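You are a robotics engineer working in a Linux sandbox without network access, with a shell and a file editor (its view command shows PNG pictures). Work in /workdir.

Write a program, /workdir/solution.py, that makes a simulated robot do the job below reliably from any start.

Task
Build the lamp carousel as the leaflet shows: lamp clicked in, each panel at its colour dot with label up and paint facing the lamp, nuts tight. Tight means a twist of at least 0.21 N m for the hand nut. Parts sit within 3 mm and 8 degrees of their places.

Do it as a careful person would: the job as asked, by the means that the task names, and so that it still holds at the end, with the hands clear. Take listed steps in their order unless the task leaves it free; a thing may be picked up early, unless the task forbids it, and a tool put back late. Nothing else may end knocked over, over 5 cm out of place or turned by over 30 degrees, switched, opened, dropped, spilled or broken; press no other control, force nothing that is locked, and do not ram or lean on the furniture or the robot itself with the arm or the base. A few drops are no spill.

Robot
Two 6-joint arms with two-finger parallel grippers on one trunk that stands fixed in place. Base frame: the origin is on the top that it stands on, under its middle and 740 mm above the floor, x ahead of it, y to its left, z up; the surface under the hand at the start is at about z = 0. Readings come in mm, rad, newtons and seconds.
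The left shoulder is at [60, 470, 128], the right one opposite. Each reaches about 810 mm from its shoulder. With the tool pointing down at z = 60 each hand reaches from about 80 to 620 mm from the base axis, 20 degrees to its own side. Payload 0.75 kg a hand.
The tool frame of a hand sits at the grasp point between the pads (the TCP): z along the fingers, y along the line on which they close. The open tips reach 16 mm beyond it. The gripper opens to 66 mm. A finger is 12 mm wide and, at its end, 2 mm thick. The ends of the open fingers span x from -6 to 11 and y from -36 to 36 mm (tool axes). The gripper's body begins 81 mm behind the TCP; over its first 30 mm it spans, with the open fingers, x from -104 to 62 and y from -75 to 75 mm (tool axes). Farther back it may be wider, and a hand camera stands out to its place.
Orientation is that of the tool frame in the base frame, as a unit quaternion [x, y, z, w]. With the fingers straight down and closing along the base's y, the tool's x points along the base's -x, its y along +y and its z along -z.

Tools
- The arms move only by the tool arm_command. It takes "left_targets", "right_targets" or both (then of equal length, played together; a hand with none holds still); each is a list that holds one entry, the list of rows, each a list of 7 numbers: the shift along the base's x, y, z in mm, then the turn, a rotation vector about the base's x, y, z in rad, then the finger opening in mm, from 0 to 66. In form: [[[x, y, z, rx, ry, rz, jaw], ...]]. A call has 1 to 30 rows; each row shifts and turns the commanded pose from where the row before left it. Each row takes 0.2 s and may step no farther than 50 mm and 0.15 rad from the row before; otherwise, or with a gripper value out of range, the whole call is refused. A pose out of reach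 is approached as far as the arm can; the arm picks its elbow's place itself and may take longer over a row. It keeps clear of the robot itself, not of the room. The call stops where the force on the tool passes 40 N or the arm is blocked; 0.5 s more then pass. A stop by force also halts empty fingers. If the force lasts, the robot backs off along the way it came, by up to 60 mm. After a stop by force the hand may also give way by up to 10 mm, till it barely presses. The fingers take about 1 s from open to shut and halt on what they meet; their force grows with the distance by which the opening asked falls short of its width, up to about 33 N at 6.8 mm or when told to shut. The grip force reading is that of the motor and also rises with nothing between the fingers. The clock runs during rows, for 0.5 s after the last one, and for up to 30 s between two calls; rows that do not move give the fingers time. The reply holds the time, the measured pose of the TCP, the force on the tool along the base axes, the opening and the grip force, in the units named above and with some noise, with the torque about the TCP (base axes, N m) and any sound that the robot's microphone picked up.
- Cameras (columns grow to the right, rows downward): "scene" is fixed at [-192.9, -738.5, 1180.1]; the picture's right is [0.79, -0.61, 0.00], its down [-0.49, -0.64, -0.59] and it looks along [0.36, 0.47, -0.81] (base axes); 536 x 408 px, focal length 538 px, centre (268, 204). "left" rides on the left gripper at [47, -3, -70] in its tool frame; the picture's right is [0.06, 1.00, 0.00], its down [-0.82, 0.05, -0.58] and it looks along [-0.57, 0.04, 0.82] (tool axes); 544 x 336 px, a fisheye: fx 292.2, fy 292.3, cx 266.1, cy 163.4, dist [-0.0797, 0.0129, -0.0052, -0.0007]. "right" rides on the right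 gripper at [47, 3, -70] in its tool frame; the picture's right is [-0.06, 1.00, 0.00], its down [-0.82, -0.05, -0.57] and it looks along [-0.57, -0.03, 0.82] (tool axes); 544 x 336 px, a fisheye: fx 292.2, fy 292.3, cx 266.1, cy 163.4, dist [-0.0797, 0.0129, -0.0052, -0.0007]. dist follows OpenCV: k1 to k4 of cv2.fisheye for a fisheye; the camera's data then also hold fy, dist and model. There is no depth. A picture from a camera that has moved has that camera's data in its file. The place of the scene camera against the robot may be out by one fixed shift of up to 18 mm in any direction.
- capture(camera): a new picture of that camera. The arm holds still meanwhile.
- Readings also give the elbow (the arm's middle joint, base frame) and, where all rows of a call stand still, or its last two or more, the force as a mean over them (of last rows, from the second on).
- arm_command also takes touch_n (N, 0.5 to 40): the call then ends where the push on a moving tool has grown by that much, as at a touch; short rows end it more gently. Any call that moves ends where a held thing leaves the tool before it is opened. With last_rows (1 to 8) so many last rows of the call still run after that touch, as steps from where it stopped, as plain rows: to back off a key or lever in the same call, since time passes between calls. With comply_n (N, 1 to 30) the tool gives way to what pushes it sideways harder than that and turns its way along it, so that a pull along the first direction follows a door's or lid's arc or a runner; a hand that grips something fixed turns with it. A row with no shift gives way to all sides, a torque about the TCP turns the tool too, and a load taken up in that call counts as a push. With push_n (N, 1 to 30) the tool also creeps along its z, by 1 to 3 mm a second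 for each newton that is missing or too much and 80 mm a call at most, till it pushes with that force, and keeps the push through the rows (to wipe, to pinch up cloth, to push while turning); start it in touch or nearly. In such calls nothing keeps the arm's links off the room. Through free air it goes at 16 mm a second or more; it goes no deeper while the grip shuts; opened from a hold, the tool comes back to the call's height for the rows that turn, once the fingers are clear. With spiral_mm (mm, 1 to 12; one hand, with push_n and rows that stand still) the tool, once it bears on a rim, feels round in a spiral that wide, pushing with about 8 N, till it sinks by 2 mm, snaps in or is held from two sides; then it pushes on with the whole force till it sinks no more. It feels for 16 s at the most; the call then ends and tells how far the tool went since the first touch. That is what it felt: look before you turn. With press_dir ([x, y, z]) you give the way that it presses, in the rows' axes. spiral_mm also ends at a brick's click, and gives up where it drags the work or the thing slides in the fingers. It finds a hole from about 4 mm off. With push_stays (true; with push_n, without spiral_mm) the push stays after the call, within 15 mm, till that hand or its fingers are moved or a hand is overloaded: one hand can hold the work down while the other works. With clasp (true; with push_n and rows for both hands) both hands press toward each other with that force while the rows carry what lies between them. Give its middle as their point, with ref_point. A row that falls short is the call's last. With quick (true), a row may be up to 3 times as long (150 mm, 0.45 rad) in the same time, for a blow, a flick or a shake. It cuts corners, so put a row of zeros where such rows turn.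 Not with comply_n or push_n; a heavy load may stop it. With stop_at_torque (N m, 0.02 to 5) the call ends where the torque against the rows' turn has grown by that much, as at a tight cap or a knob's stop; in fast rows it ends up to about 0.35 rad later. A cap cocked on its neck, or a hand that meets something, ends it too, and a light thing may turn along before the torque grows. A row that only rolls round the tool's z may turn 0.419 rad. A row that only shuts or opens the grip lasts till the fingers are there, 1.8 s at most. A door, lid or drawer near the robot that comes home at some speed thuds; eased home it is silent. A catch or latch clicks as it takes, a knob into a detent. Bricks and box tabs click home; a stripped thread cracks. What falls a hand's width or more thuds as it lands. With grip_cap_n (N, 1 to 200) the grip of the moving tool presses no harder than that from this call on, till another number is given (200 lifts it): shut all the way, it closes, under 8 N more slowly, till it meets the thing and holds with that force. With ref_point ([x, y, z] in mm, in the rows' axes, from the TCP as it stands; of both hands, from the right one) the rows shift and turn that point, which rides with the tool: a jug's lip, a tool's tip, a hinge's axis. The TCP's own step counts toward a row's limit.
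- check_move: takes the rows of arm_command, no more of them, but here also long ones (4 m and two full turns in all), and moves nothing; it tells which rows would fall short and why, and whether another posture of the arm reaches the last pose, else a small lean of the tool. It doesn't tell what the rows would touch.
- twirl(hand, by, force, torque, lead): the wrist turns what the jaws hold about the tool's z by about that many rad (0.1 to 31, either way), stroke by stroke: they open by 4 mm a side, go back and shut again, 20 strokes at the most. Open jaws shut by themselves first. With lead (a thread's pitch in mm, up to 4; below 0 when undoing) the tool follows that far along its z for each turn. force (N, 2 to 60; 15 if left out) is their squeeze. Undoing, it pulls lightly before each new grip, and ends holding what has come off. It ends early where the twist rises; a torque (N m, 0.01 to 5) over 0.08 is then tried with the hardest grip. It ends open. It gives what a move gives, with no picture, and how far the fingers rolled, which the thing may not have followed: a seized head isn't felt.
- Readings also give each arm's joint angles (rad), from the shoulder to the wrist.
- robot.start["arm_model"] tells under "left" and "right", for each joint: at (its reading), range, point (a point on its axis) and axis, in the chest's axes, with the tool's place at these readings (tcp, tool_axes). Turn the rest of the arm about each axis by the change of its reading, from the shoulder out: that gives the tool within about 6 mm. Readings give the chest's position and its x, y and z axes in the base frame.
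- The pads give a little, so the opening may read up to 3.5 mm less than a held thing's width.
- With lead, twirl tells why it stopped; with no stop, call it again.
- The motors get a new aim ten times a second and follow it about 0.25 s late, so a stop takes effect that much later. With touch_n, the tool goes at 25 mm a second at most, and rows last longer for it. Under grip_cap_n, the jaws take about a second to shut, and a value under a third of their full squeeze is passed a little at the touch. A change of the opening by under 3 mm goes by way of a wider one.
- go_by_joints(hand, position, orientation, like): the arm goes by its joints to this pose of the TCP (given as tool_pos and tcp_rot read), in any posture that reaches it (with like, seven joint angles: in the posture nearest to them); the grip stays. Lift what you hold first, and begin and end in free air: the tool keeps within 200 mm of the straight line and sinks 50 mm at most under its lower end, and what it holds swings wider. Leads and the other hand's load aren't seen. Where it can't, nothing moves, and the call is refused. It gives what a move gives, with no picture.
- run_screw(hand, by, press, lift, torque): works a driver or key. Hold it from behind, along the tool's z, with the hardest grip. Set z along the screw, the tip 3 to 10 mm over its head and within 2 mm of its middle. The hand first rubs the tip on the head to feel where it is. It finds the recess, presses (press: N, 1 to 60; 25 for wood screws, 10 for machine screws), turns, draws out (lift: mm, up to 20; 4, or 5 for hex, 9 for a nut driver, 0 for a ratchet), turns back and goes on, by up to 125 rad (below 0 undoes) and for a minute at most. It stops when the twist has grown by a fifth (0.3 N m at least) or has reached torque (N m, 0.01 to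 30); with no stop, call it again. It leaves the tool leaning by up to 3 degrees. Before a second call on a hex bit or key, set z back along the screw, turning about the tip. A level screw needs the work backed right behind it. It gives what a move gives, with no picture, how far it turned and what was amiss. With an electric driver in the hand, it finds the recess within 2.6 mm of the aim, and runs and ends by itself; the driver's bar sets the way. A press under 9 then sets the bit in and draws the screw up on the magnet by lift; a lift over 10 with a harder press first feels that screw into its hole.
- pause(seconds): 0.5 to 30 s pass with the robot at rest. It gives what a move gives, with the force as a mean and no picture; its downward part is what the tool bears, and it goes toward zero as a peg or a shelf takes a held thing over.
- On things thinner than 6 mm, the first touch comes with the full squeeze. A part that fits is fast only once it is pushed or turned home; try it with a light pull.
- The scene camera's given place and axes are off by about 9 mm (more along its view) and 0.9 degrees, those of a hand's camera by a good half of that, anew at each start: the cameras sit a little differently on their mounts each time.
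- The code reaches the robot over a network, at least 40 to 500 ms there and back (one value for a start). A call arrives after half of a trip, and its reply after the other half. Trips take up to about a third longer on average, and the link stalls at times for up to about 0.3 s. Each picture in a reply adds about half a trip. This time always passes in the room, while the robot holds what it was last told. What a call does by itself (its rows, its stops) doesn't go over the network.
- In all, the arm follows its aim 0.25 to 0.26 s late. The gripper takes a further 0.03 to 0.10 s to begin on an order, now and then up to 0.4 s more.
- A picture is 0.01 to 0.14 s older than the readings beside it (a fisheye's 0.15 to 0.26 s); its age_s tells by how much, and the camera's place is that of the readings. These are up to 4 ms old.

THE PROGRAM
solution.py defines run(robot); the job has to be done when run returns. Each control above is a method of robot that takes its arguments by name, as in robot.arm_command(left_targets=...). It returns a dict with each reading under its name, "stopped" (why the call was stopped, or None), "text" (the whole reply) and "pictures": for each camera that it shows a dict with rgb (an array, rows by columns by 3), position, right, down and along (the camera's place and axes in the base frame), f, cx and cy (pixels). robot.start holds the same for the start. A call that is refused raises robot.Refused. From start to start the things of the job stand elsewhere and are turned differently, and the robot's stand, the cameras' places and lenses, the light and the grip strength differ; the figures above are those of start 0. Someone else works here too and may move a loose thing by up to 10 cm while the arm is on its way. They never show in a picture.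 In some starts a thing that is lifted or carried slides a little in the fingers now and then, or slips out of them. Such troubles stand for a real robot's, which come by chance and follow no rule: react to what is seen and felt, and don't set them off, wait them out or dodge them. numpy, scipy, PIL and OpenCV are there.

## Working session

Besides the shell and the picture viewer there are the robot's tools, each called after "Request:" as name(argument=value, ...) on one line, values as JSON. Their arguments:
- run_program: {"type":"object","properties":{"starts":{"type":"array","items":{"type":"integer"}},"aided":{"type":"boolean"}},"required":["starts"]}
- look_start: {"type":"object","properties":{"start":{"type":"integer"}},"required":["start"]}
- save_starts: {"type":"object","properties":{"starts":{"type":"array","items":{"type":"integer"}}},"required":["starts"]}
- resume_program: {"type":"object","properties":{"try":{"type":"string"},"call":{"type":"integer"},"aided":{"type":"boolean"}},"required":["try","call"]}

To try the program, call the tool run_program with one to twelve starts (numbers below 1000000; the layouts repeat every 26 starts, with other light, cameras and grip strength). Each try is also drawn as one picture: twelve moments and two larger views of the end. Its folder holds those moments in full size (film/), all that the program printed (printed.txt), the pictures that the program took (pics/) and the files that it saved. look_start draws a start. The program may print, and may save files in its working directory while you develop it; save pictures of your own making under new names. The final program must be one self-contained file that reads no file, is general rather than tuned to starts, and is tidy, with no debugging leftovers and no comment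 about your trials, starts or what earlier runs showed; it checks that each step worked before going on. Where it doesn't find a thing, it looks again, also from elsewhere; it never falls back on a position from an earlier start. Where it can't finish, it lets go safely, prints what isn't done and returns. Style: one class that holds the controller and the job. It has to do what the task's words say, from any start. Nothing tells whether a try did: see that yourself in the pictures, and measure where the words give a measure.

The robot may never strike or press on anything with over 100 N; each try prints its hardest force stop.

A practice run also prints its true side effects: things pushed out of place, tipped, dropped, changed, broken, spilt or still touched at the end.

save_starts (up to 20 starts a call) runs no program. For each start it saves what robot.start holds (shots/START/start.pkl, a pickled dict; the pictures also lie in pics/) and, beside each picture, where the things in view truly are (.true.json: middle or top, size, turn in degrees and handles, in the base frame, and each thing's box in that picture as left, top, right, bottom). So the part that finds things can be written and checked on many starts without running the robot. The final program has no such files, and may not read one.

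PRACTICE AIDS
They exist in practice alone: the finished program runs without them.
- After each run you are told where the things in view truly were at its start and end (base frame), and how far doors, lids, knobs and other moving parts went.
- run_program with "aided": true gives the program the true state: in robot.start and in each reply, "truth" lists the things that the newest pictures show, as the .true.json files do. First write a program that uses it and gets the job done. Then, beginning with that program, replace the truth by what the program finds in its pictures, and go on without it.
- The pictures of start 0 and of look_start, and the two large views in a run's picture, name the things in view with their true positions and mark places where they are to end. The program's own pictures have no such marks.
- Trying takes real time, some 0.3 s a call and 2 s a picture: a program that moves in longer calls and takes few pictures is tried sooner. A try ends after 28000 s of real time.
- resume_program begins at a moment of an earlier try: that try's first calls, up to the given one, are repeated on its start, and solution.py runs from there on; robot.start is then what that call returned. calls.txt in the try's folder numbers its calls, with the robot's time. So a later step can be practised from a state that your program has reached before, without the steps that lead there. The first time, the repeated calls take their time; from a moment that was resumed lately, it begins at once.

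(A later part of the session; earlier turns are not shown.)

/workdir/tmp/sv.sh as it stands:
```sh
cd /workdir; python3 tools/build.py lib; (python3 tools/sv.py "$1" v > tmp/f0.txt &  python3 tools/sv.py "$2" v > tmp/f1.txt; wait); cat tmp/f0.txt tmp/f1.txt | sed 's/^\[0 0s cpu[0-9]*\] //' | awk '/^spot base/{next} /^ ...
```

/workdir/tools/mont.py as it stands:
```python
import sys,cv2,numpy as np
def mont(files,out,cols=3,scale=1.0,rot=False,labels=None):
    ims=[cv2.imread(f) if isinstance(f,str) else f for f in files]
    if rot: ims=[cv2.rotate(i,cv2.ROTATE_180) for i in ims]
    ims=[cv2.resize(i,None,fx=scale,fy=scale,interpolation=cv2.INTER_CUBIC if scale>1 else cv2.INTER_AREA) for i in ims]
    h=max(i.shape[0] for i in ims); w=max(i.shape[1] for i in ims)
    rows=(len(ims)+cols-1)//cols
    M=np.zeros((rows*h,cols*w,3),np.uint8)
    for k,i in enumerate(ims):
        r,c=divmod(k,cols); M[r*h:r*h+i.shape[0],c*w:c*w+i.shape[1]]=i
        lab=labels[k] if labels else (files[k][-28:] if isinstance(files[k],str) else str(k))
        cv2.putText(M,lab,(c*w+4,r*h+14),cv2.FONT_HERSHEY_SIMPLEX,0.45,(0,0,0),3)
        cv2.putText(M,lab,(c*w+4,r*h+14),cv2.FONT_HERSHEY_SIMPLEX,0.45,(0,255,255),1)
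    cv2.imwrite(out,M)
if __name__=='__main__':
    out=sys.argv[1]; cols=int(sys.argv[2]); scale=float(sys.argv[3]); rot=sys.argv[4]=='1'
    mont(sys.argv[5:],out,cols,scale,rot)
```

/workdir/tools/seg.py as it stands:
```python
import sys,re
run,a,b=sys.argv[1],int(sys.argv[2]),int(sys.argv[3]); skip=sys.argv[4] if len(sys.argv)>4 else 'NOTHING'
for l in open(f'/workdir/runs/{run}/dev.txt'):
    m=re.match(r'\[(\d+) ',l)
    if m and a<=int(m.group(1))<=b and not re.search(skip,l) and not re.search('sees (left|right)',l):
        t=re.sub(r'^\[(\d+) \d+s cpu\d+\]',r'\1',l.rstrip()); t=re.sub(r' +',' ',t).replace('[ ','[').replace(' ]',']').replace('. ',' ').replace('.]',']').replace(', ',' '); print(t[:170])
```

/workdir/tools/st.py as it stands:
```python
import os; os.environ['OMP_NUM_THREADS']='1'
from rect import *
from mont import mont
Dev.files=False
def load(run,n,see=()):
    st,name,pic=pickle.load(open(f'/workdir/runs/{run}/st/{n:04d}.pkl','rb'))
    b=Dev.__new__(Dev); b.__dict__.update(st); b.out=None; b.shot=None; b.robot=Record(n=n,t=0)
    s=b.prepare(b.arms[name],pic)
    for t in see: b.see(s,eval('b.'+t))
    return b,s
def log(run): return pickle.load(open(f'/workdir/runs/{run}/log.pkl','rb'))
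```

```bash
cd /workdir; python3 tools/seg.py 023_start83 88 160 "sees hand" | grep -vE "sees (base|lamp rack)" | sed 's/ cpu[0-9]*//' | cut -c1-150 | head -130
```

```text
88 l sees spacer n62 sh1.00 sur0.3 [0 0.1 -0.3] [-0.2 0 -0] sg [0.6 0.6 0.7] [0.6 1.1 0.9]
88 left 0 [0.03 0.13 -0.24 -0.17 0.03 -0]
88 TRUE spacer [([186.0 43.0 77.0] -36.0 0) ([358.0 -310.0 67.0] -90.0 0) ([348.0 42.0 77.0] -50.0 0)] est [187.8 40 15.8]
88 === spacer right merit 0.738 lean 8 final
89 travel l [250 370 290] q [-0.48 -0.47 1.81 -0 1.79 0.02] miss [-0.1 0.5 -0.7] [0 -0.1 -0]
90 travel r [356 -313 173] q [0.45 -0.13 1.9 0.06 1.27 -0.03] miss [-0.4 0.3 -2.5] [0 -0.3 -0.3]
91 r sees spacer n80 sh1.00 sur1.6 [0.3 -0.5 -0.5] [0 -0.3 0] sg [0.6 0.8 0.8] [0.6 0.6 0.1]
92 slide r [0.3 0.6 -26.2] miss [0.1 -0.2 -1.4]
93 slide r [1.7 1.2 -13.5] miss [-0.3 -0.3 0]
94 slide r [1.2 0.8 -7] miss [-0.3 -0.1 0.2]
95 jaw r 0.0 -> 12.3 33.2
96 slide r [0 0 42] miss [-1.4 -0.7 -1.4]
97 r sees spacer n62 sh0.92 sur0.9 [-1.3 -0.6 0.1] [-0.1 0.3 -0] sg [1.6 1.4 1] [0.7 0.7 1.7]
98 travel r [267 -101 286] q [1.02 0.16 1.18 0.05 1.7 0.02] miss [0.9 -2.9 0.7] [0.3 0.3 0.4]
99 r sees spacer n62 sh0.01 sur0.2 [0.1 0 0] [0 -0.1 -0] sg [0.5 0.4 0.7] [0.2 0.3 1.7]
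99 r sees spacer n62 sh0.92 sur31.4 [0.2 -7.2 -2.9] [-3.3 -0.7 -0.1] sg [0.5 0.4 0.7] [0.2 0.3 1.7]
99 r sees spacer n62 sh0.01 sur0.2 [0.1 0 0] [0 -0.1 -0] sg [0.5 0.4 0.7] [0.2 0.3 1.7]
99 r sees spacer n62 sh0.92 sur30.8 [0.2 -7.2 -2.9] [-3.4 -0.6 -0.1] sg [0.5 0.4 0.7] [0.2 0.3 1.7]
100 travel l [379 16 216] q [-0.73 0.76 0.58 -0.71 1.76 1.47] miss [-0.7 0.7 -0.1] [0.1 -0.1 -0.1]
101 l sees spacer n67 sh0.19 sur2.6 [0.1 -1 0.1] [-0 0 0] sg [0.9 0.7 0.9] [0.3 0.3 1.7]
101 l sees spacer n67 sh0.71 sur15.3 [-7.4 -8.8 -1.8] [-4.6 3.8 0] sg [0.9 0.7 0.9] [0.3 0.3 1.7]
103 travel l [185 36 215] q [-1.39 -0.08 1.86 0.33 0.72 -0.51] miss [1.6 0.1 1] [-0.2 -0.1 0.1]
104 l sees spacer n67 sh0.51 sur19.1 [11.2 3.4 2.4] [1.9 -5.7 0] sg [3.5 1.3 1.7] [0.5 1.6 1.8]
104 l sees spacer n67 sh0.51 sur4.5 [11.9 6.2 -0.5] [3.1 -5.9 -0.2] sg [3.5 1.3 1.7] [0.5 1.6 1.8]
105 travel r [267 -101 282] q [1.01 0.17 1.17 0.09 1.71 0] miss [-0.8 -1.2 -1.1] [0.2 -0.2 -0.1]
106 slide r [-1.9 -0.2 -1.2] miss [1.1 -1.5 -1.4]
107 slide r [-1.1 1.5 1.4] miss [-0.8 0.2 -0.8]
108 r sees spacer n63 sh0.92 sur77.9 [0.5 -12.2 -3.2] [-6.2 -0.3 0.3] sg [0.7 1.7 1] [0.7 0.2 1.9]
108 r sees spacer n63 sh0.78 sur39.2 [5 -8.2 0.7] [-4.9 -2.1 -0.1] sg [0.7 1.7 1] [0.7 0.2 1.9]
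108 r sees spacer n63 sh0.90 sur77.3 [0.4 -12 -3.7] [-6.1 -0.5 0.4] sg [0.7 1.7 1] [0.7 0.2 1.9]
108 r sees spacer n63 sh0.60 sur22.9 [12.2 -2.2 -1] [-1.1 -6 -0.1] sg [0.7 1.7 1] [0.7 0.2 1.9]
109 l sees spacer n68 sh0.52 sur8.5 [1.3 0.5 -0.3] [0.3 -0.6 -0] sg [0.6 1.7 0.9] [0.7 0.2 1.9]
109 l sees spacer n68 sh0.58 sur0.5 [2.3 0.4 -0.5] [0.2 -1.2 -0] sg [0.6 1.7 0.9] [0.7 0.2 1.9]
110 slide r [-0.6 -1.7 -0] miss [-0.3 0.5 0.4]
111 slide r [0.3 -0.5 -0.4] miss [-0.1 0.3 0.4]
112 slide r [0.1 -0.3 -6.4] miss [-0.1 0.6 1.4]
112 lower 134.0 [0.24 0.51 135.37 -0.32 -0.28 0.18] [2.3 4.7 2.5]
113 slide r [0.1 -0.6 -6.4] miss [-0.2 -0.3 0.9]
113 lower 129.0 [-0.31 -0.17 129.89 -0.35 -0.17 0.35] [2.9 4.8 2.9]
114 slide r [0.3 0.3 -9.9] miss [-0 0.1 1]
114 lower 120.0 [0.06 -0.01 120.96 -0.38 -0.17 0.35] [2.0 4.5 2.2]
115 slide r [0.1 -0.2 -29] miss [-0.3 -1.1 1.4]
115 lower 92.0 [-0.76 -1.07 93.42 -0.44 -0.17 0.52] [3.4 4.3 1.7]
116 slide r [0.5 1 -41.4] miss [0.1 -0.8 2.1]
116 lower 52.0 [0.34 -0.99 54.08 -0.26 -0.61 1.03] [0.8 1.7 1.6]
117 slide r [0.3 0.8 -54.1] miss [3 7 20.2]
117 lower 0 [12.31 7.74 20.48 1.82 -3.78 1.55] [-0.5 -0.8 22.9]
118 slide r [-3 -7 -20.2] miss [2.9 6.5 20.1]
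118 lower 0 [10.91 6.52 20.26 1.35 -3.1 1.64] [2.2 5.1 14.5]
119 slide r [0 0 122.7] miss [0 -0.9 -2.6]
120 slide r [-6.3 -10.2 1.6] miss [0.3 0.7 -0]
121 r sees spacer n62 sh0.00 sur0.0 [0 0 0] [0 -0 0] sg [1.3 2.3 1.2] [1 0.6 2]
121 r sees spacer n62 sh0.04 sur1.7 [1.3 -1.1 1.4] [-0 -0 -0] sg [1.3 2.3 1.2] [1 0.6 2]
121 r sees spacer n62 sh0.00 sur0.0 [0 -0 -0] [-0 0 0] sg [1.3 2.3 1.2] [1 0.6 2]
121 r sees spacer n62 sh0.00 sur0.0 [-0 -0 -0] [-0 0 0] sg [1.3 2.3 1.2] [1 0.6 2]
122 l sees spacer n67 sh0.00 sur0.0 [-0.1 -0.1 -0] [-0 0 0] sg [1.4 2.4 1.3] [1 0.6 2]
122 l sees spacer n67 sh0.13 sur10.5 [-11.2 -6.8 7.3] [-1.8 3.1 0.1] sg [1.4 2.4 1.3] [1 0.6 2]
122 l sees spacer n67 sh0.00 sur0.0 [-0.1 -0.1 -0] [-0 0 0] sg [1.4 2.4 1.3] [1 0.6 2]
122 l sees spacer n67 sh0.14 sur1.6 [-23.8 -14.7 2] [-7.7 12.8 0.7] sg [1.4 2.4 1.3] [1 0.6 2]
123 slide r [-0.2 -0.8 -1.4] miss [-0.2 0.2 1]
124 slide r [0.2 -0.2 -7] miss [-0.1 -0.6 0.7]
124 lower 134.0 [-0.39 -0.43 134.74 -0.21 -0.35 0.22] [2.2 3.4 1.3]
125 slide r [0.2 0.6 -5.7] miss [-0.4 -0.9 0.5]
125 lower 129.0 [-0.81 -0.59 129.54 -0.34 -0.13 0.27] [1.5 4.2 2.5]
126 slide r [0.5 0.9 -9.5] miss [-0.4 0.2 1]
126 lower 120.0 [-0.21 0.26 121 -0.25 -0.13 0.22] [2.4 3.7 2.2]
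127 slide r [0.4 -0.2 -29] miss [-0.5 -0.3 1.2]
127 lower 92.0 [-0.46 -0.19 93.17 -0.33 -0.15 0.7] [3.0 3.9 2.1]
128 slide r [0.6 0.2 -41.2] miss [0.5 -0.7 0.8]
128 lower 52.0 [0.46 -1.24 52.8 -0.37 -0.37 1.14] [2.1 4.3 1.3]
129 slide r [-0.2 0.6 -52.8] miss [3.4 4.7 19.9]
129 lower 0 [11.14 4.78 20.08 1.38 -3.55 1.55] [-2.1 -2.4 22.6]
130 slide r [-3.4 -4.7 -19.9] miss [3.4 4.9 19.6]
130 lower 0 [10.33 4.54 19.8 1.14 -2.97 1.48] [2.2 0.4 16.1]
131 slide r [0 0 123.2] miss [-1 -0.9 -0.4]
132 travel l [232 69 206] q [-1.19 -0.12 1.9 0.07 0.71 -0.12] miss [-1.4 0.6 -1.1] [0 -0.2 -0.2]
133 l sees spacer n69 sh0.16 sur7.0 [-1.5 -0 3.9] [0.2 0.4 0] sg [2 2.6 1.6] [1.1 0.8 2]
133 l sees spacer n69 sh0.15 sur2.7 [1.2 0.9 5.1] [0.9 -1.2 -0.1] sg [2 2.6 1.6] [1.1 0.8 2]
133 l sees spacer n69 sh0.15 sur5.7 [0.2 0 3.6] [0.2 0.1 -0] sg [2 2.6 1.6] [1.1 0.8 2]
133 l sees spacer n69 sh0.14 sur1.7 [1.4 0.9 5.3] [0.9 -1.4 -0.1] sg [2 2.6 1.6] [1.1 0.8 2]
134 slide r [-5.8 -8.5 -0.9] miss [0.4 -0.4 1.3]
135 r sees spacer n62 sh0.00 sur0.0 [-0 -0 -0] [-0 0 0] sg [1.8 2.5 1.4] [1.1 0.8 2]
135 r sees spacer n62 sh0.03 sur4.1 [-0.4 -4.1 1.4] [-0.6 0.3 -0] sg [1.8 2.5 1.4] [1.1 0.8 2]
135 r sees spacer n62 sh0.00 sur0.0 [0 -0 -0] [-0 -0 0] sg [1.8 2.5 1.4] [1.1 0.8 2]
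135 r sees spacer n62 sh0.00 sur0.0 [-0 -0 -0] [-0 0 0] sg [1.8 2.5 1.4] [1.1 0.8 2]
136 l sees spacer n68 sh0.21 sur1.6 [-1.7 0.9 0.5] [0.4 0.3 -0] sg [1.9 2.5 1.5] [1.1 0.8 2]
136 l sees spacer n68 sh0.15 sur0.7 [2.4 1.9 1.9] [1.1 -1.4 -0.1] sg [1.9 2.5 1.5] [1.1 0.8 2]
136 l sees spacer n68 sh0.21 sur1.8 [-1.8 1 0.6] [0.5 0.3 -0] sg [1.9 2.5 1.5] [1.1 0.8 2]
136 l sees spacer n68 sh0.20 sur3.8 [13 9.1 5.5] [5.7 -8.7 -0.5] sg [1.9 2.5 1.5] [1.1 0.8 2]
137 slide r [-0.4 0.6 -2.9] miss [0.6 -0 0.2]
138 slide r [-0.6 0 -0.2] miss [0.5 -0.1 0.2]
139 slide r [-0.5 0.1 -0.2] miss [-0.4 -0.2 -0.1]
140 slide r [0.4 0.2 0.1] miss [-0 0.4 0.2]
141 slide r [0 -0.4 -6.2] miss [-0.4 0 0.3]
141 lower 134.0 [-0.32 0.19 134.31 -0.16 -0.27 0.22] [2.2 4.8 2.0]
142 slide r [0.4 -0 -5.3] miss [-0.3 0.1 0]
142 lower 129.0 [-0.19 0.19 129.01 -0.18 -0.16 0.28] [1.9 4.6 1.4]
143 slide r [0.3 -0.1 -9] miss [-0.3 -0.3 0.3]
143 lower 120.0 [-0.42 -0.14 120.27 -0.21 -0.17 0.39] [2.6 4.9 1.4]
144 slide r [0.4 0.3 -28.3] miss [-0.3 0.2 1.8]
144 lower 92.0 [-0.08 0.13 93.8 -0.27 -0.17 0.59] [2.2 3.3 1.8]
145 slide r [0.4 -0.2 -41.8] miss [-0 -0.2 1.5]
145 lower 52.0 [0.29 -0.51 53.51 -0.32 -0.4 1.14] [2.5 3.5 1.6]
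146 slide r [0.4 0.2 -53.5] miss [-1 -1.2 7.3]
146 lower 0 [0.88 -0.04 7.35 0.27 -1.39 1.7] [-3.8 -6.0 13.9]
147 slide r [1 1.2 -7.3] miss [-1.8 -2.1 -0.6]
147 lower 0 [-1.48 -1.04 -0.58 -0.07 -0.7 1.72] [-2.7 -4.1 2.6]
148 r sees spacer n57 sh0.00 sur0.0 [0 0 0] [0 -0 -0] sg [2 2.6 1.6] [1.1 0.8 2]
148 r sees spacer n57 sh0.00 sur0.0 [0 0 0] [0 -0 -0] sg [2 2.6 1.6] [1.1 0.8 2]
148 r sees spacer n57 sh0.00 sur0.0 [-0 -0 -0] [-0 0 0] sg [2 2.6 1.6] [1.1 0.8 2]
148 r sees spacer n57 sh0.00 sur0.0 [-0 -0 -0] [-0 0 0] sg [2 2.6 1.6] [1.1 0.8 2]
149 l sees spacer n41 sh0.00 sur0.0 [0 0 0] [0 -0 -0] sg [2 2.6 1.6] [1.1 0.8 2]
149 l sees spacer n41 sh0.01 sur1.0 [-5.7 -2.7 -0.1] [-1 2 0.1] sg [2 2.6 1.6] [1.1 0.8 2]
149 l sees spacer n41 sh0.00 sur0.0 [0 0 -0] [0 -0 0] sg [2 2.6 1.6] [1.1 0.8 2]
149 l sees spacer n41 sh0.00 sur0.0 [-0 -0 -0] [-0 0 0] sg [2 2.6 1.6] [1.1 0.8 2]
149 down? [-1.91 -1.48 -1.29 0.04 -0.59 1.77]
150 EVENT (150 'thud' None)
150 jaw r 24.0 -> 24.5 0.0
151 slide r [-0.6 -4.6 34.7] miss [-0.8 -0.7 -0.3]
152 l sees spacer n72 sh0.00 sur0.0 [0 -0 -0] [-0 -0 0] sg [0.6 0.7 0.7] [0.6 1.2 0.9]
152 l sees spacer n72 sh0.01 sur5.8 [-2.4 0.8 -0.5] [-1 -4.1 0] sg [0.6 0.7 0.7] [0.6 1.2 0.9]
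153 r sees spacer n74 sh0.00 sur0.0 [0 0 0] [0 0 -0] sg [0.7 0.6 0.7] [0.6 1.2 0.9]
153 r sees spacer n74 sh0.21 sur3.6 [1.7 -3.2 -2.5] [1.1 -0.2 0] sg [0.7 0.6 0.7] [0.6 1.2 0.9]
154 travel r [307 -112 89] q [0.77 0.39 1.54 0.43 1.37 -1.89] miss [-1.4 0.2 -2.1] [0.1 0.2 -0]
155 jaw r 66.0 -> 66.2 0.0
156 r sees spacer n67 sh0.05 sur2.8 [0.5 0.3 0] [-0.3 1.5 0] sg [0.6 0.6 0.6] [0.6 1.2 0.9]
156 r sees spacer n67 sh0.11 sur1.3 [1.8 1.3 -0] [-0.4 0.7 0] sg [0.6 0.6 0.6] [0.6 1.2 0.9]
157 travel l [135 -34 129] q [-1.61 0.3 1.62 0.63 0.9 -1.25] miss [-0.1 0.8 -0.6] [-0.2 -0.2 -0.4]
158 l sees spacer n66 sh0.11 sur1.4 [0.4 0.2 0.1] [-0.1 1 0] sg [0.7 0.7 0.7] [0.6 1.2 0.9]
158 l sees spacer n66 sh0.14 sur2.2 [2.4 1.4 3.7] [-0.2 0.2 0] sg [0.7 0.7 0.7] [0.6 1.2 0.9]
```

```bash
cd /workdir; python3 tools/mont.py tmp/m.png 2 0.6 0 runs/023_start83/ov/{0097,0099,0104,0121}.jpg; python3 - <<'E'
import sys; sys.path.insert(0,'/workdir/tools')
from st import *
L=log('023_start83')
print([(n,r['right_width'],r['right_gripper_force']) for n,name,k,r in L if 94<n<125 and 'right_width' in r])
for n,name,k,r in L:
    if name=='capture' and 90<n<125:
        tr=r['truth']; tr=tr['things'] if isinstance(tr,dict) else tr
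        print(n,[(t['centre'],t['yaw'],t['tilt']) for t in tr if t['name']=='spacer tube' and t['centre'][2]>80])
E
```

```text
[(95, 12.3, 33.2), (96, 11.8, 33.0), (98, 11.8, 33.2), (100, 11.8, 33.8), (102, 11.8, 33.3), (103, 11.8, 33.2), (105, 11.7, 33.3), (106, 11.7, 33.1), (107, 11.7, 33.3), (110, 11.7, 33.3), (111, 11.7, 33.6), (112, 11.7, 32.5), (113, 11.7, 33.1), (114, 11.7, 32.9), (115, 11.7, 33.6), (116, 11.7, 33.2), (117, 9.8, 33.1), (118, 9.7, 33.3), (119, 9.7, 32.7), (120, 9.7, 32.8), (123, 9.7, 33.1), (124, 9.7, 32.9)]
91 []
97 [([357.0, -311.0, 93.0], -82.0, 0)]
99 [([272.0, -102.0, 210.0], -53.0, 3)]
101 [([272.0, -101.0, 211.0], -52.0, 4)]
104 [([272.0, -100.0, 211.0], -52.0, 4)]
108 [([270.0, -102.0, 205.0], -52.0, 6)]
109 [([270.0, -102.0, 206.0], -52.0, 6)]
121 [([237.0, -151.0, 289.0], -27.0, 97)]
122 [([237.0, -151.0, 289.0], -27.0, 97)]
```

View /workdir/tmp/m.png

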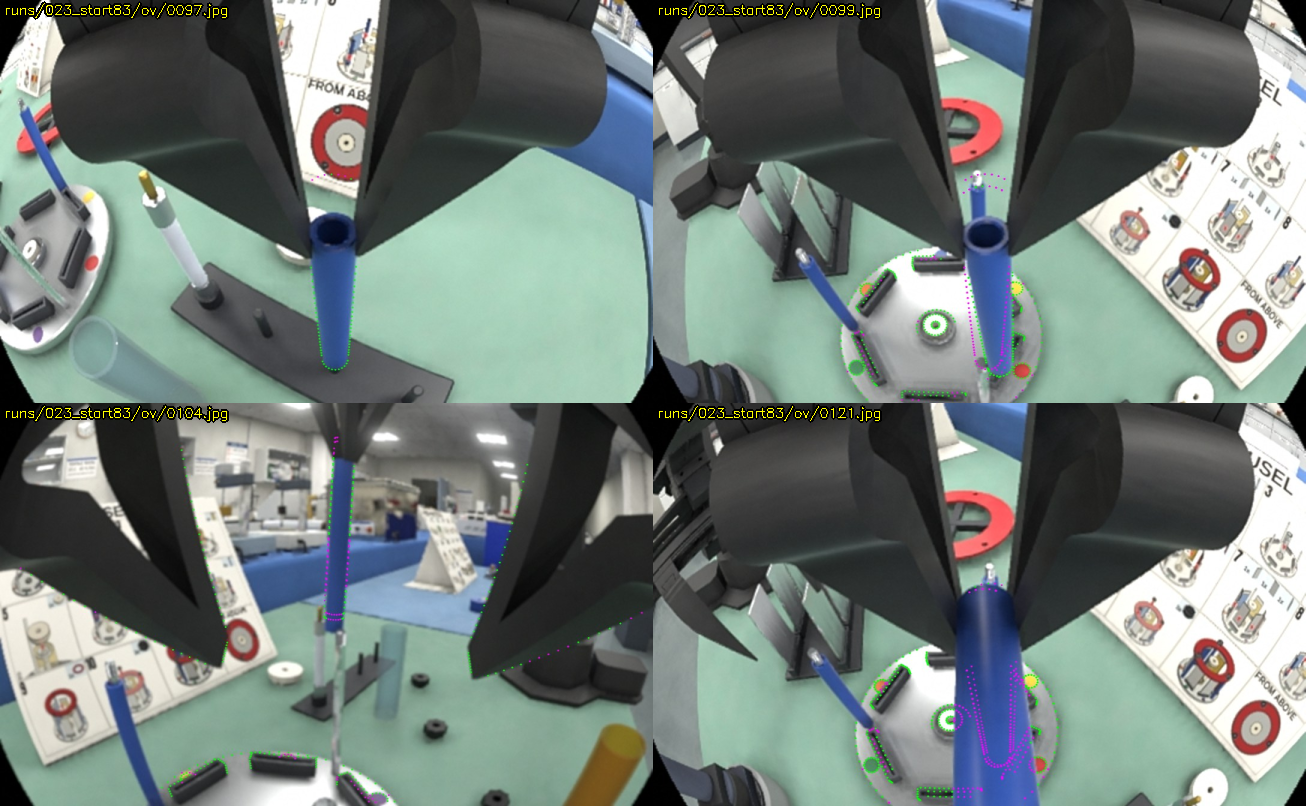

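```bash
cd /workdir; wc -c src/*; cat src/a_geom.py src/b_vision.py
```

```text
 10408 src/a_geom.py
 11547 src/b_vision.py
 11420 src/c_parts.py
 22210 src/d_core.py
 20531 src/e_hands.py
 13695 src/f_survey.py
  8147 src/g_job.py
  6991 src/x_dev.py
104949 total
"""Builds the lamp carousel with both arms, guided by the two hand cameras.

Every thing, each hand and each camera has a pose in one tree, and one Kalman filter holds the errors of all of them
together with the errors of the arms. Pictures correct the filter by matching the edges of known shapes. Lengths are
in mm, angles in rad, and a pose is a 4 x 4 matrix.
"""
from contextlib import suppress
from functools import lru_cache
from itertools import product
from types import SimpleNamespace as Record

import cv2
import numpy as np
from scipy.optimize import linear_sum_assignment
from scipy.spatial.transform import Rotation

X, Y, Z = np.eye(3)
DEG = np.pi / 180


# ---------------------------------------------------------------- poses

def pose(rotation=np.eye(3), place=(0, 0, 0)):
    rotation, place = np.asarray(rotation), np.asarray(place)
    out = np.zeros(np.broadcast_shapes(rotation.shape[:-2], place.shape[:-1]) + (4, 4))
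    out[..., :3, :3], out[..., :3, 3], out[..., 3, 3] = rotation, place, 1
    return out


def shift(*place):
    return pose(place=np.stack(np.broadcast_arrays(*place), -1))


def spin(axis, angle):
    out = np.zeros(np.shape(angle) + (4, 4)) + np.eye(4)
    i, j = (axis + 1) % 3, (axis + 2) % 3
    out[..., i, i] = out[..., j, j] = np.cos(angle)
    out[..., j, i], out[..., i, j] = np.sin(angle), -np.sin(angle)
    return out


def inverse(frame):
    back = np.swapaxes(frame[..., :3, :3], -1, -2)
    return pose(back, -(back @ frame[..., :3, 3:])[..., 0])


def apply(frame, points):
    return np.asarray(points) @ np.swapaxes(frame[..., :3, :3], -1, -2) + (
        frame[..., None, :3, 3] if np.ndim(points) > 1 else frame[..., :3, 3])


def from_twist(twist):
    return pose(Rotation.from_rotvec(twist[3:]).as_matrix(), twist[:3])


def to_twist(frame):
    return np.r_[frame[:3, 3], Rotation.from_matrix(frame[:3, :3]).as_rotvec()]


def adjoint(frame):
    """Carries a twist from the axes of a frame to those of its parent."""
    turn = frame[:3, :3]
    return np.block([[turn, np.cross(frame[:3, 3], turn.T).T], [np.zeros((3, 3)), turn]])


def spread(*sigmas):
    return np.diag(np.square(sigmas))


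def length(vectors):
    return np.sqrt(np.einsum("...i,...i", vectors, vectors))


def unit(vectors):
    return vectors / np.maximum(length(vectors), 1e-9)[..., None]


def heading(vector):
    return np.arctan2(vector[..., 1], vector[..., 0])


def wrapped(angle, period=2 * np.pi):
    return (angle + period / 2) % period - period / 2


def tilt(frame):
    return np.arccos(np.clip(frame[2, 2], -1, 1))


def pointing(yaw, lean):
    """A tool that points down, leaning out towards yaw, with its camera on the side that it leans from."""
    return spin(2, yaw) @ spin(1, np.pi - lean)


# ---------------------------------------------------------------- the arms

SHOULDER = {"left": np.array([60, 470, 128.]), "right": np.array([60, -470, 128.])}
UPPER_ARM, FOREARM, WRIST_TO_TOOL = np.array([59.55, 0, 300]), np.array([0, 0, 300.]), 199.7
JOINT_AXES = (2, 1, 1, 2, 1, 2)
JOINT_LOW = np.array([-2.9, -1.75, 0.3, -2.95, 0.3, -2.95])
JOINT_HIGH = np.array([2.9, 1.17, 2.95, 2.95, 2.13, 2.95])
# The errors of an arm: its stand, joint zeros, two links, and a rest that changes with the posture.
STAND, ZEROS, LINK2, LINK3, DRIFT = slice(0, 6), slice(6, 12), slice(12, 15), slice(15, 18), slice(18, 24)
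ARM_SIGMA = np.repeat([3.2, 0.004, 0.005, 0.031, 2.0, 1.0, 0.7, 0.003], 3)
MOUNT_SIGMA = (3, 3, 5.5, 0.006, 0.006, 0.006)
MASSES = {3: 0.88, 4: 0.96, 7: 0.5}
SOFTNESS = np.array([0, 24, 24, 84, 54, 0]) * 1e-6
FRICTION = np.array([4.9, 4.0, 4.4, 0.9, 1.2, 4.8]) * 1e-3
LOAD_FRICTION = np.array([0, 11, 7.6, 32, 11, 0]) * 1e-6


def chain(side, joints, errors=np.zeros(24)):
    """The frames of an arm: its stand, its six joints and its tool."""
    angles = joints + errors[ZEROS]
    links = {2: UPPER_ARM + errors[LINK2], 3: FOREARM + errors[LINK3]}
    frames = [pose(place=SHOULDER[side]) @ from_twist(errors[STAND])]
    for k, axis in enumerate(JOINT_AXES):
        joint = spin(axis, angles[..., k])
        joint[..., :3, 3] = links.get(k, 0)
        frames.append(frames[-1] @ joint)
    return frames + [frames[-1] @ (shift(0, 0, WRIST_TO_TOOL) @ from_twist(errors[DRIFT]))]


def joint_twists(frames):
    return np.array([np.r_[np.cross(f[:3, 3], f[:3, a]), f[:3, a]] for f, a in zip(frames[1:], JOINT_AXES)]).T


def solve_joints(side, tool):
    """The joint angles for a tool pose, and how much farther the arm could stretch."""
    wrist = tool[..., :3, 3] - WRIST_TO_TOOL * tool[..., :3, 2] - SHOULDER[side]
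    upper, fore, knee = length(UPPER_ARM), length(FOREARM), np.arctan2(UPPER_ARM[0], UPPER_ARM[2])
    span, swing = length(wrist), heading(wrist)
    bend = np.arccos(np.clip((span ** 2 - upper ** 2 - fore ** 2) / (2 * upper * fore), -1, 1))
    lift = np.arctan2(length(wrist[..., :2]), wrist[..., 2]) - np.arctan2(fore * np.sin(bend), upper + fore * np.cos(bend))
    rest = spin(1, -lift - bend) @ spin(2, -swing) @ tool
    joints = (swing, lift - knee, bend + knee, heading(rest[..., :3, 2]), np.arccos(np.clip(rest[..., 2, 2], -1, 1)),
              np.arctan2(rest[..., 2, 1], -rest[..., 2, 0]))
    return np.stack(joints, -1), upper + fore - span


def within_reach(side, tool):
    """A tool pose, drawn back to the shoulder if the arm would have to stretch fully for it."""
    outward = unit(tool[:3, 3] - WRIST_TO_TOOL * tool[:3, 2] - SHOULDER[side])
    return pose(place=outward * min(0, solve_joints(side, tool)[1] - 2)) @ tool


def trailing(side, joints):
    """How far the command has to lead each joint against the arm's weight, and by how much more against its friction."""
    frames, load = chain(side, joints), np.zeros(np.shape(joints))
    for k, axis in enumerate(JOINT_AXES):
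        for link, mass in MASSES.items():
            lever = frames[link][..., :3, 3] - frames[k + 1][..., :3, 3]
            load[..., k] += (link > k + 1) * mass * (np.cross(lever, Z) * frames[k + 1][..., :3, axis]).sum(-1)
    return SOFTNESS * load, FRICTION + LOAD_FRICTION * abs(load)


# ---------------------------------------------------------------- solids

def box(x, y, z):
    """A box between the given limits along each axis."""
    limits = np.array([x, y, z], float)
    return Record(frame=pose(place=limits.mean(1)), half=abs(np.diff(limits)[:, 0]) / 2, round=False)


def drum(radius, bottom, top):
    return Record(frame=shift(0, 0, (bottom + top) / 2), half=np.array([radius, radius, (top - bottom) / 2]), round=True)


def placed(frame, solids):
    return [Record(frame=frame @ solid.frame, half=solid.half, round=solid.round) for solid in solids]


def copies(frames, solid):
    return [placed(frame, [solid])[0] for frame in frames]


def distance_to(solid, points):
    near = abs((points - solid.frame[:3, 3]) @ solid.frame[:3, :3])
    if solid.round:
        near[:, 0], near[:, 1] = np.hypot(near[:, 0], near[:, 1]), -1e3
    near -= solid.half
    return length(np.maximum(near, 0)) + np.minimum(near.max(1), 0)


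def clearance(centres, radii, solids, enough=30):
    """For each set of balls, the least gap to the solids and to the table."""
    points = centres.reshape(-1, 3)
    reach = np.broadcast_to(radii, centres.shape[:-1]).ravel()
    gaps = np.minimum(points[:, 2] - reach, enough)
    low, high = (points - (reach + enough)[:, None]).T.copy(), (points + (reach + enough)[:, None]).T.copy()
    for solid in solids:
        middle, size = solid.frame[:3, 3], abs(solid.frame[:3, :3]) @ solid.half
        near = np.flatnonzero(low[2] < middle[2] + size[2])
        for k in (1, 0):
            near = near[(low[k, near] < middle[k] + size[k]) & (high[k, near] > middle[k] - size[k])]
        gaps[near] = np.minimum(gaps[near], distance_to(solid, points[near]) - reach[near])
    return gaps.reshape(centres.shape[:-1]).min(-1)


def hidden(eye, points, solids, grow=0.0):
    """Which of the points lie behind a solid, seen from the eye."""
    out, sight = np.zeros(len(points), bool), (points - eye).T
    end = 1 - (0.8 + 2 * max(grow, 0)) / length(sight.T)
    for solid in solids:
        start, rays = (eye - solid.frame[:3, 3]) @ solid.frame[:3, :3], solid.frame[:3, :3].T @ sight + 1e-9
        half = solid.half + grow
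        middle, depth = -start[:, None] / rays, abs(half[:, None] / rays)
        enter, leave = (middle - depth).max(0), (middle + depth).min(0)
        if solid.round:
            a, b = rays[0] ** 2 + rays[1] ** 2, start[:2] @ rays[:2]
            root = np.sqrt(np.maximum(b * b - a * (start[:2] @ start[:2] - half[0] ** 2), 0))
            enter, leave = np.maximum(enter, (-b - root) / a), np.minimum(leave, (-b + root) / a)
        out |= (enter < leave) & (leave > 0) & (enter < end)
    return out


def balls(solids, largest=18):
    """Rows of x, y, z and radius that fill the solids."""
    out = []
    for solid in solids:
        radius = min(solid.half.min(), solid.half[0] if solid.round and solid.half[0] < solid.half[2] else largest)
        room = solid.half - radius
        steps = [np.linspace(-r, r, 1 + int(np.ceil(2 * r / max(radius, 9)))) for r in room]
        points = np.array(list(product(*steps)))
        if solid.round:
            points[:, :2] *= np.minimum(1, room[0] / np.maximum(length(points[:, :2]), 1e-9))[:, None]
        out.append(np.c_[apply(solid.frame, points), np.full(len(points), radius)])
    return np.vstack(out)


def hand_solids(opening):
    """The body of a gripper, in its tool frame."""
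    wide = opening / 2 + 45
    return [box((-36, 34), (-wide, wide), (-84, -43)), box((-35, 35), (-80, 80), (-113, -79)),
            box((30, 66), (-22, 22), (-100, -60)), box((-117, -30), (-40, 40), (-157, -80)), drum(42, -245, -105)]


def finger_solids(opening):
    return [box((-2 - 0.37 * up, 8 + 0.25 * up), (side * opening / 2, side * (opening / 2 + 2 + 0.44 * up)), (16 - up, 31 - up))
            for side in (-1, 1) for up in (15, 30, 45, 60)]


def finger_balls(opening):
    """Points on the outside of the two wedge-shaped fingers."""
    out = []
    for side, up in product((-1, 1), (0, 5, 10, 16, 23, 31, 40, 50)):
        xs = np.linspace(-2 - 0.37 * up, 8 + 0.25 * up, 3 + up // 14)
        ys = np.linspace(0.1 * up, 2 + 0.44 * up, 2 + up // 20)
        out += [(x, side * (opening / 2 + y), 16 - up, 0) for x, y in product(xs, ys)]
    return np.array(out)


# ---------------------------------------------------------------- pictures

# A cue is a mix of red, green and blue that is higher on a thing than beside it. An edge names two, and either may show.
CUES = {"light": lambda r, g, b: (r + g + b) / 3, "dark": lambda r, g, b: -(r + g + b) / 3, "warm": lambda r, g, b: 0.7 * (r - b),
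        "blue": lambda r, g, b: b - (r + g) / 2, "red": lambda r, g, b: 0.7 * (r - g), "not mat": lambda r, g, b: r - 2 * g + b,
        "glassy": lambda r, g, b: -6 * np.hypot(r - g + 25, b - g - 22), "vivid": lambda *rgb: np.ptp(rgb, 0),
        "dull": lambda *rgb: -np.ptp(rgb, 0)}
EITHER = ("light", "dark")
# A tint is a colour against the mat's, in logarithms: lightness, red against green, blue against green.
MAT, GREY = np.array([136., 168., 146.]), np.array([0.18, 0.11])
TINTS = {"mat": ((-0.5, 0.15), (-0.05, 0.06), (-0.04, 0.03)), "black": ((-3, -0.45), (0.08, 0.25), (0.02, 0.18)),
         "white": ((-0.05, 1), (0.14, 0.3), (0, 0.16)), "glassy": ((-0.35, -0.08), (-0.08, 0.06), (0.07, 0.16)),
         "amber": ((-0.9, -0.2), (0.15, 0.6), (-0.9, -0.22)), "blue": ((-1.1, -0.35), (-0.4, -0.1), (0.45, 0.8)),
         "red": ((-0.6, 0), (0.8, 1.5), (0, 0.25))}
HUES = {"yellow": -78, "blue": 117, "orange": -44, "green": -147, "purple": 60, "red": -4}


def edge_points(points, along, outward, cue):
    """Rows of a point, the way of its edge, the way off the thing, and two cues."""
    cues = [list(CUES).index(name) for name in ((cue, cue) if isinstance(cue, str) else cue)]
    return np.hstack([np.broadcast_to(part, (len(points), np.shape(part)[-1])) for part in (points, along, outward, cues)])


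def line(start, end, outward, cue, count, trim=0.06):
    start, way = np.array(start, float), np.subtract(end, start)
    return edge_points(start + np.linspace(trim, 1 - trim, count)[:, None] * way, unit(way), np.array(outward), cue)


def rim(radius, height, cue, count, centre=(0, 0)):
    """A level circle with the thing inside it, or with a negative radius the edge of a hole."""
    outward = spin(2, np.arange(count) * 2 * np.pi / count)[:, :3, 0]
    return edge_points(np.r_[centre, height] + radius * outward, np.cross(Z, outward), outward, cue)


def facing(edges, eye):
    """Which of the edges have their outward side turned to the eye."""
    return ((eye - edges[:, :3]) * edges[:, 6:9]).sum(1) > 0


def flanks(eye, radius, bottom, top, cue, count):
    """The two sides of an upright cylinder's outline."""
    if length(eye[:2]) < 1.05 * radius:
        return np.zeros((0, 11))
    turn = np.arccos(radius / length(eye[:2]))
    ways = [spin(2, heading(eye) + side * turn)[:3, 0] for side in (-1, 1)]
    return np.vstack([line(radius * way + bottom * Z, radius * way + top * Z, way, cue, count) for way in ways])


def end_arc(eye, radius, height, up, cue, count):
    """The part of a cylinder's top (up = 1) or bottom (up = -1) rim that belongs to its outline."""
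    edges = rim(radius, height, cue, count)
    edges = edges[facing(edges, eye) != (up * (eye[2] - height) > 0)]
    edges[:, 6:9] += up * Z
    return edges


def drum_outline(eye, radius, bottom, top, cue, around, along):
    return np.vstack([flanks(eye, radius, bottom, top, cue, along), end_arc(eye, radius, top, 1, cue, around),
                      end_arc(eye, radius, bottom, -1, cue, around)])


def box_outline(eye, solid, cue, spacing, creases=False):
    local, axes, out = apply(inverse(solid.frame), eye), np.eye(3), []
    for k, a, b in product(range(3), (-1, 1), (-1, 1)):
        i, j = (k + 1) % 3, (k + 2) % 3
        if 0 < int(a * local[i] > solid.half[i]) + (b * local[j] > solid.half[j]) < 2 + creases:
            outward, along = a * axes[i] + b * axes[j], axes[k] * solid.half[k]
            middle, count = outward * solid.half, int(2 * solid.half[k] / spacing) + 2
            out.append(line(middle - along, middle + along, outward, cue, count, 0.6 / count))
    return moved(solid.frame, np.vstack(out + [np.zeros((0, 11))]))


def moved(frame, edges):
    turn = frame[:3, :3].T
    return np.hstack([apply(frame, edges[:, :3]), edges[:, 3:6] @ turn, edges[:, 6:9] @ turn, edges[:, 9:]])


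def project(lens, points):
    """Pixels of points that are given in a fisheye camera's frame."""
    aside = np.maximum(np.hypot(points[..., 0], points[..., 1]), 1e-9)
    angle = np.arctan2(aside, points[..., 2])
    scale = angle * np.polyval([*lens["dist"][::-1], 1], np.minimum(angle, 1.3) ** 2) / aside
    return points[..., :2] * scale[..., None] * (lens["f"], lens["fy"]) + (lens["cx"], lens["cy"])


def mat_colour(rgb, otherwise):
    red, green, blue = rgb.transpose(2, 0, 1).astype(float)
    mat = rgb[(green > 1.12 * red) & (green < 1.45 * red) & (green > 1.02 * blue) & (green < 1.35 * blue) & (green > 80)]
    return np.median(mat, 0) if len(mat) > 4000 else otherwise


def tints_of(rgb):
    red, green, blue = (np.log((rgb[..., k] / float(MAT[k]) + 0.08) / 1.08) for k in range(3))
    return np.array([(red + green + blue) / 3, red - green, blue - green])


def likeness(tints, name):
    return np.exp(-sum(((tint - np.clip(tint, *limits)) / soft) ** 2 for tint, limits, soft in zip(tints, TINTS[name], (0.1, 0.04, 0.03))))


def develop(picture, mat):
    """A picture, balanced on the mat's colour, and the part of it that is of use."""
    rgb = cv2.GaussianBlur((picture["rgb"] * MAT / mat).astype(np.float32), (0, 0), 0.6)
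    rows, columns = np.indices(rgb.shape[:2])
    free = np.hypot(columns - picture["cx"], rows - picture["cy"]) < 278
    free[:3] = free[-3:] = free[:, :3] = free[:, -3:] = False
    return Record(lens=picture, rgb=rgb, free=free)


def sample(image, pixels):
    return cv2.remap(image, pixels.astype(np.float32), None, cv2.INTER_LINEAR, borderMode=cv2.BORDER_REPLICATE)


def gradient(plane, blur):
    soft = cv2.GaussianBlur(plane, (0, 0), blur) * (blur / 50)
    return np.dstack([cv2.Sobel(soft, -1, 1, 0), cv2.Sobel(soft, -1, 0, 1)]).view(np.complex64)[..., 0]


def in_view(shot, pixels):
    column, row = (np.clip(pixels[..., k] + 0.5, 0, size - 1).astype(int) for k, size in enumerate(shot.free.shape[::-1]))
    return shot.free[row, column]


def edge_geometry(shot, edges, frame):
    """The pixels of edge points, their outward normals there, and how the pixels move with a twist of the thing."""
    points = apply(frame, edges[:, :3])
    pixels = project(shot.lens, points)
    slope = np.stack([(project(shot.lens, points + 0.05 * axis) - pixels) / 0.05 for axis in frame[:3, :3].T], -1)
    along = unit((slope @ edges[:, 3:6, None])[..., 0])
    normals = along[:, ::-1] * (1, -1)
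    normals *= np.where(((slope @ edges[:, 6:9, None])[..., 0] * normals).sum(1) < 0, -1, 1)[:, None]
    return pixels, normals, np.concatenate([slope, np.cross(edges[:, None, :3], slope)], 2)


def edge_offsets(shot, edges, pixels, normals, reach):
    """How far along its normal the best edge lies from each point, and how strong it is."""
    steps = np.arange(-reach - 1, reach + 1.1, 0.5)
    spots = pixels[:, None] + steps[:, None] * normals[:, None]
    colours = sum(sample(shot.rgb, spots + aside * normals[:, None, ::-1] * (1, -1)) for aside in (-1, 0, 1)) / 3
    profiles, each = np.array([cue(*cv2.split(colours)) for cue in CUES.values()]), np.arange(len(edges))
    profiles = profiles[edges[:, 9:].T.astype(int), each]
    fall, steps = (profiles[..., :-2] - profiles[..., 2:]).max(0), steps[1:-1]
    peaks = (fall[:, 1:-1] >= fall[:, 2:]) & (fall[:, 1:-1] > fall[:, :-2])
    worth = peaks * np.sqrt(np.maximum(fall[:, 1:-1], 0)) * np.exp(-0.5 * (steps[1:-1] / reach) ** 2)
    best = worth.argmax(1) + 1
    before, peak, after = (fall[each, best + k] for k in (-1, 0, 1))
    offsets = steps[best] + np.clip(0.25 * (before - after) / np.minimum(before - 2 * peak + after, -1e-6), -0.5, 0.5)
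    return offsets, np.clip((peak - 2.5) / 5, 0, 1) * (worth.max(1) > 0)


def rough_matches(shot, edges, frame, prior, rng):
    """A few likely twists of a thing, found by trying many that the prior allows."""
    edges = edges[np.unique(np.linspace(0, len(edges) - 1, 130).astype(int))]
    pixels, normals, slope = edge_geometry(shot, edges, frame)
    root = np.linalg.cholesky(prior)
    slope = (slope @ root).reshape(-1, 6)
    metric = slope.T @ slope / len(edges)
    scatter = np.sqrt(np.trace(metric))
    if scatter < 1:
        return [np.zeros(6)]
    height, width = shot.free.shape
    used, cues = np.unique(edges[:, 9:].T.astype(int), return_inverse=True)
    planes = [list(CUES.values())[cue](*cv2.split(shot.rgb)) for cue in used]
    gradients = {blur: np.array([gradient(plane, blur) for plane in planes]) for blur in (2.2, 1.0)}
    inward = -(normals[:, 0] - 1j * normals[:, 1]).astype(np.complex64)
    tries = rng.normal(size=(int(np.clip(25 * scatter ** 2, 400, 5000)), 6)) * 1.3
    stages = ((2.2, 3.0), (2.2, 2.0), (2.2, 1.2), (1.0, 0.8), (1.0, 0.5), (1.0, 0))
    for blur, step in stages[0 if scatter > 4 else 2:]:
        column, row = (np.clip(pixels[:, k] + 0.5 + tries @ slope[k::2].T, 0, size - 1).astype(int) for k, size in enumerate((width, height)))
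        answer = np.maximum(*[(gradients[blur][cue, row, column] * inward).real for cue in cues.reshape(2, -1)])
        score = 60 * (answer / (1 + abs(answer)) * shot.free[row, column]).mean(1) - 0.5 * (tries ** 2).sum(1)
        tries, kept = tries[np.argsort(-score)], []
        while len(tries) and len(kept) < (12 if step > 1 else 4):
            kept.append(tries[0])
            apart = tries - tries[0]
            tries = tries[(apart @ metric * apart).sum(1) > max(step, 1.3) ** 2]
        if step:
            jitter = np.linalg.cholesky(np.linalg.inv(metric / step ** 2 + 3 * np.eye(6)))
            tries = np.vstack([kept, np.repeat(kept, 600 // len(kept), 0) + rng.normal(size=(600 // len(kept) * len(kept), 6)) @ jitter.T * 0.7])
    return [root @ twist for twist in kept[:3]]


def edge_news(slope, normals, weight, offsets):
    """What offsets of edge points tell about a twist. Blur and light shift whole outlines, which is allowed for."""
    angle = heading(normals)
    bias = np.c_[1.5 + 0 * angle, 0.25 * np.stack([wave(k * angle) for wave in (np.cos, np.sin) for k in (1, 2)], 1)]
    both = np.c_[(normals[:, None] @ slope)[:, 0], offsets, bias]
    sums = both.T @ (both * weight[:, None]) * min(1, 6 / np.sqrt(len(both))) / 0.35 ** 2
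    taken = np.linalg.solve(sums[7:, 7:] + np.eye(5), sums[7:, :7])
    sums = sums[:7, :7] - sums[:7, 7:] @ taken
    return sums[:6, :6], sums[:6, 6], both[:, :7] - bias @ taken


def fine_match(shot, edges, frame, prior, twist, reaches):
    """The twist that lays the edges best on the picture, what the picture says about it, and the share that fits."""
    belief = np.linalg.inv(prior)
    for reach in reaches:
        pixels, normals, slope = edge_geometry(shot, edges, frame @ from_twist(twist))
        offsets, strength = edge_offsets(shot, edges, pixels, normals, reach)
        strength, miss = strength * in_view(shot, pixels), offsets
        for _ in range(3):
            news, pull, rest = edge_news(slope, normals, strength / (1 + (miss / (0.4 * reach)) ** 2) ** 2, offsets)
            step = np.linalg.solve(news + belief, pull - belief @ twist)
            miss = rest @ np.r_[-step, 1]
        twist = twist + step
    fits, surprise = strength * np.exp(-(miss / 1.1) ** 4), twist @ belief @ twist
    return Record(twist=twist, news=news, fits=fits, share=fits.mean(), surprise=surprise, score=60 * fits.mean() - 0.5 * surprise)
```

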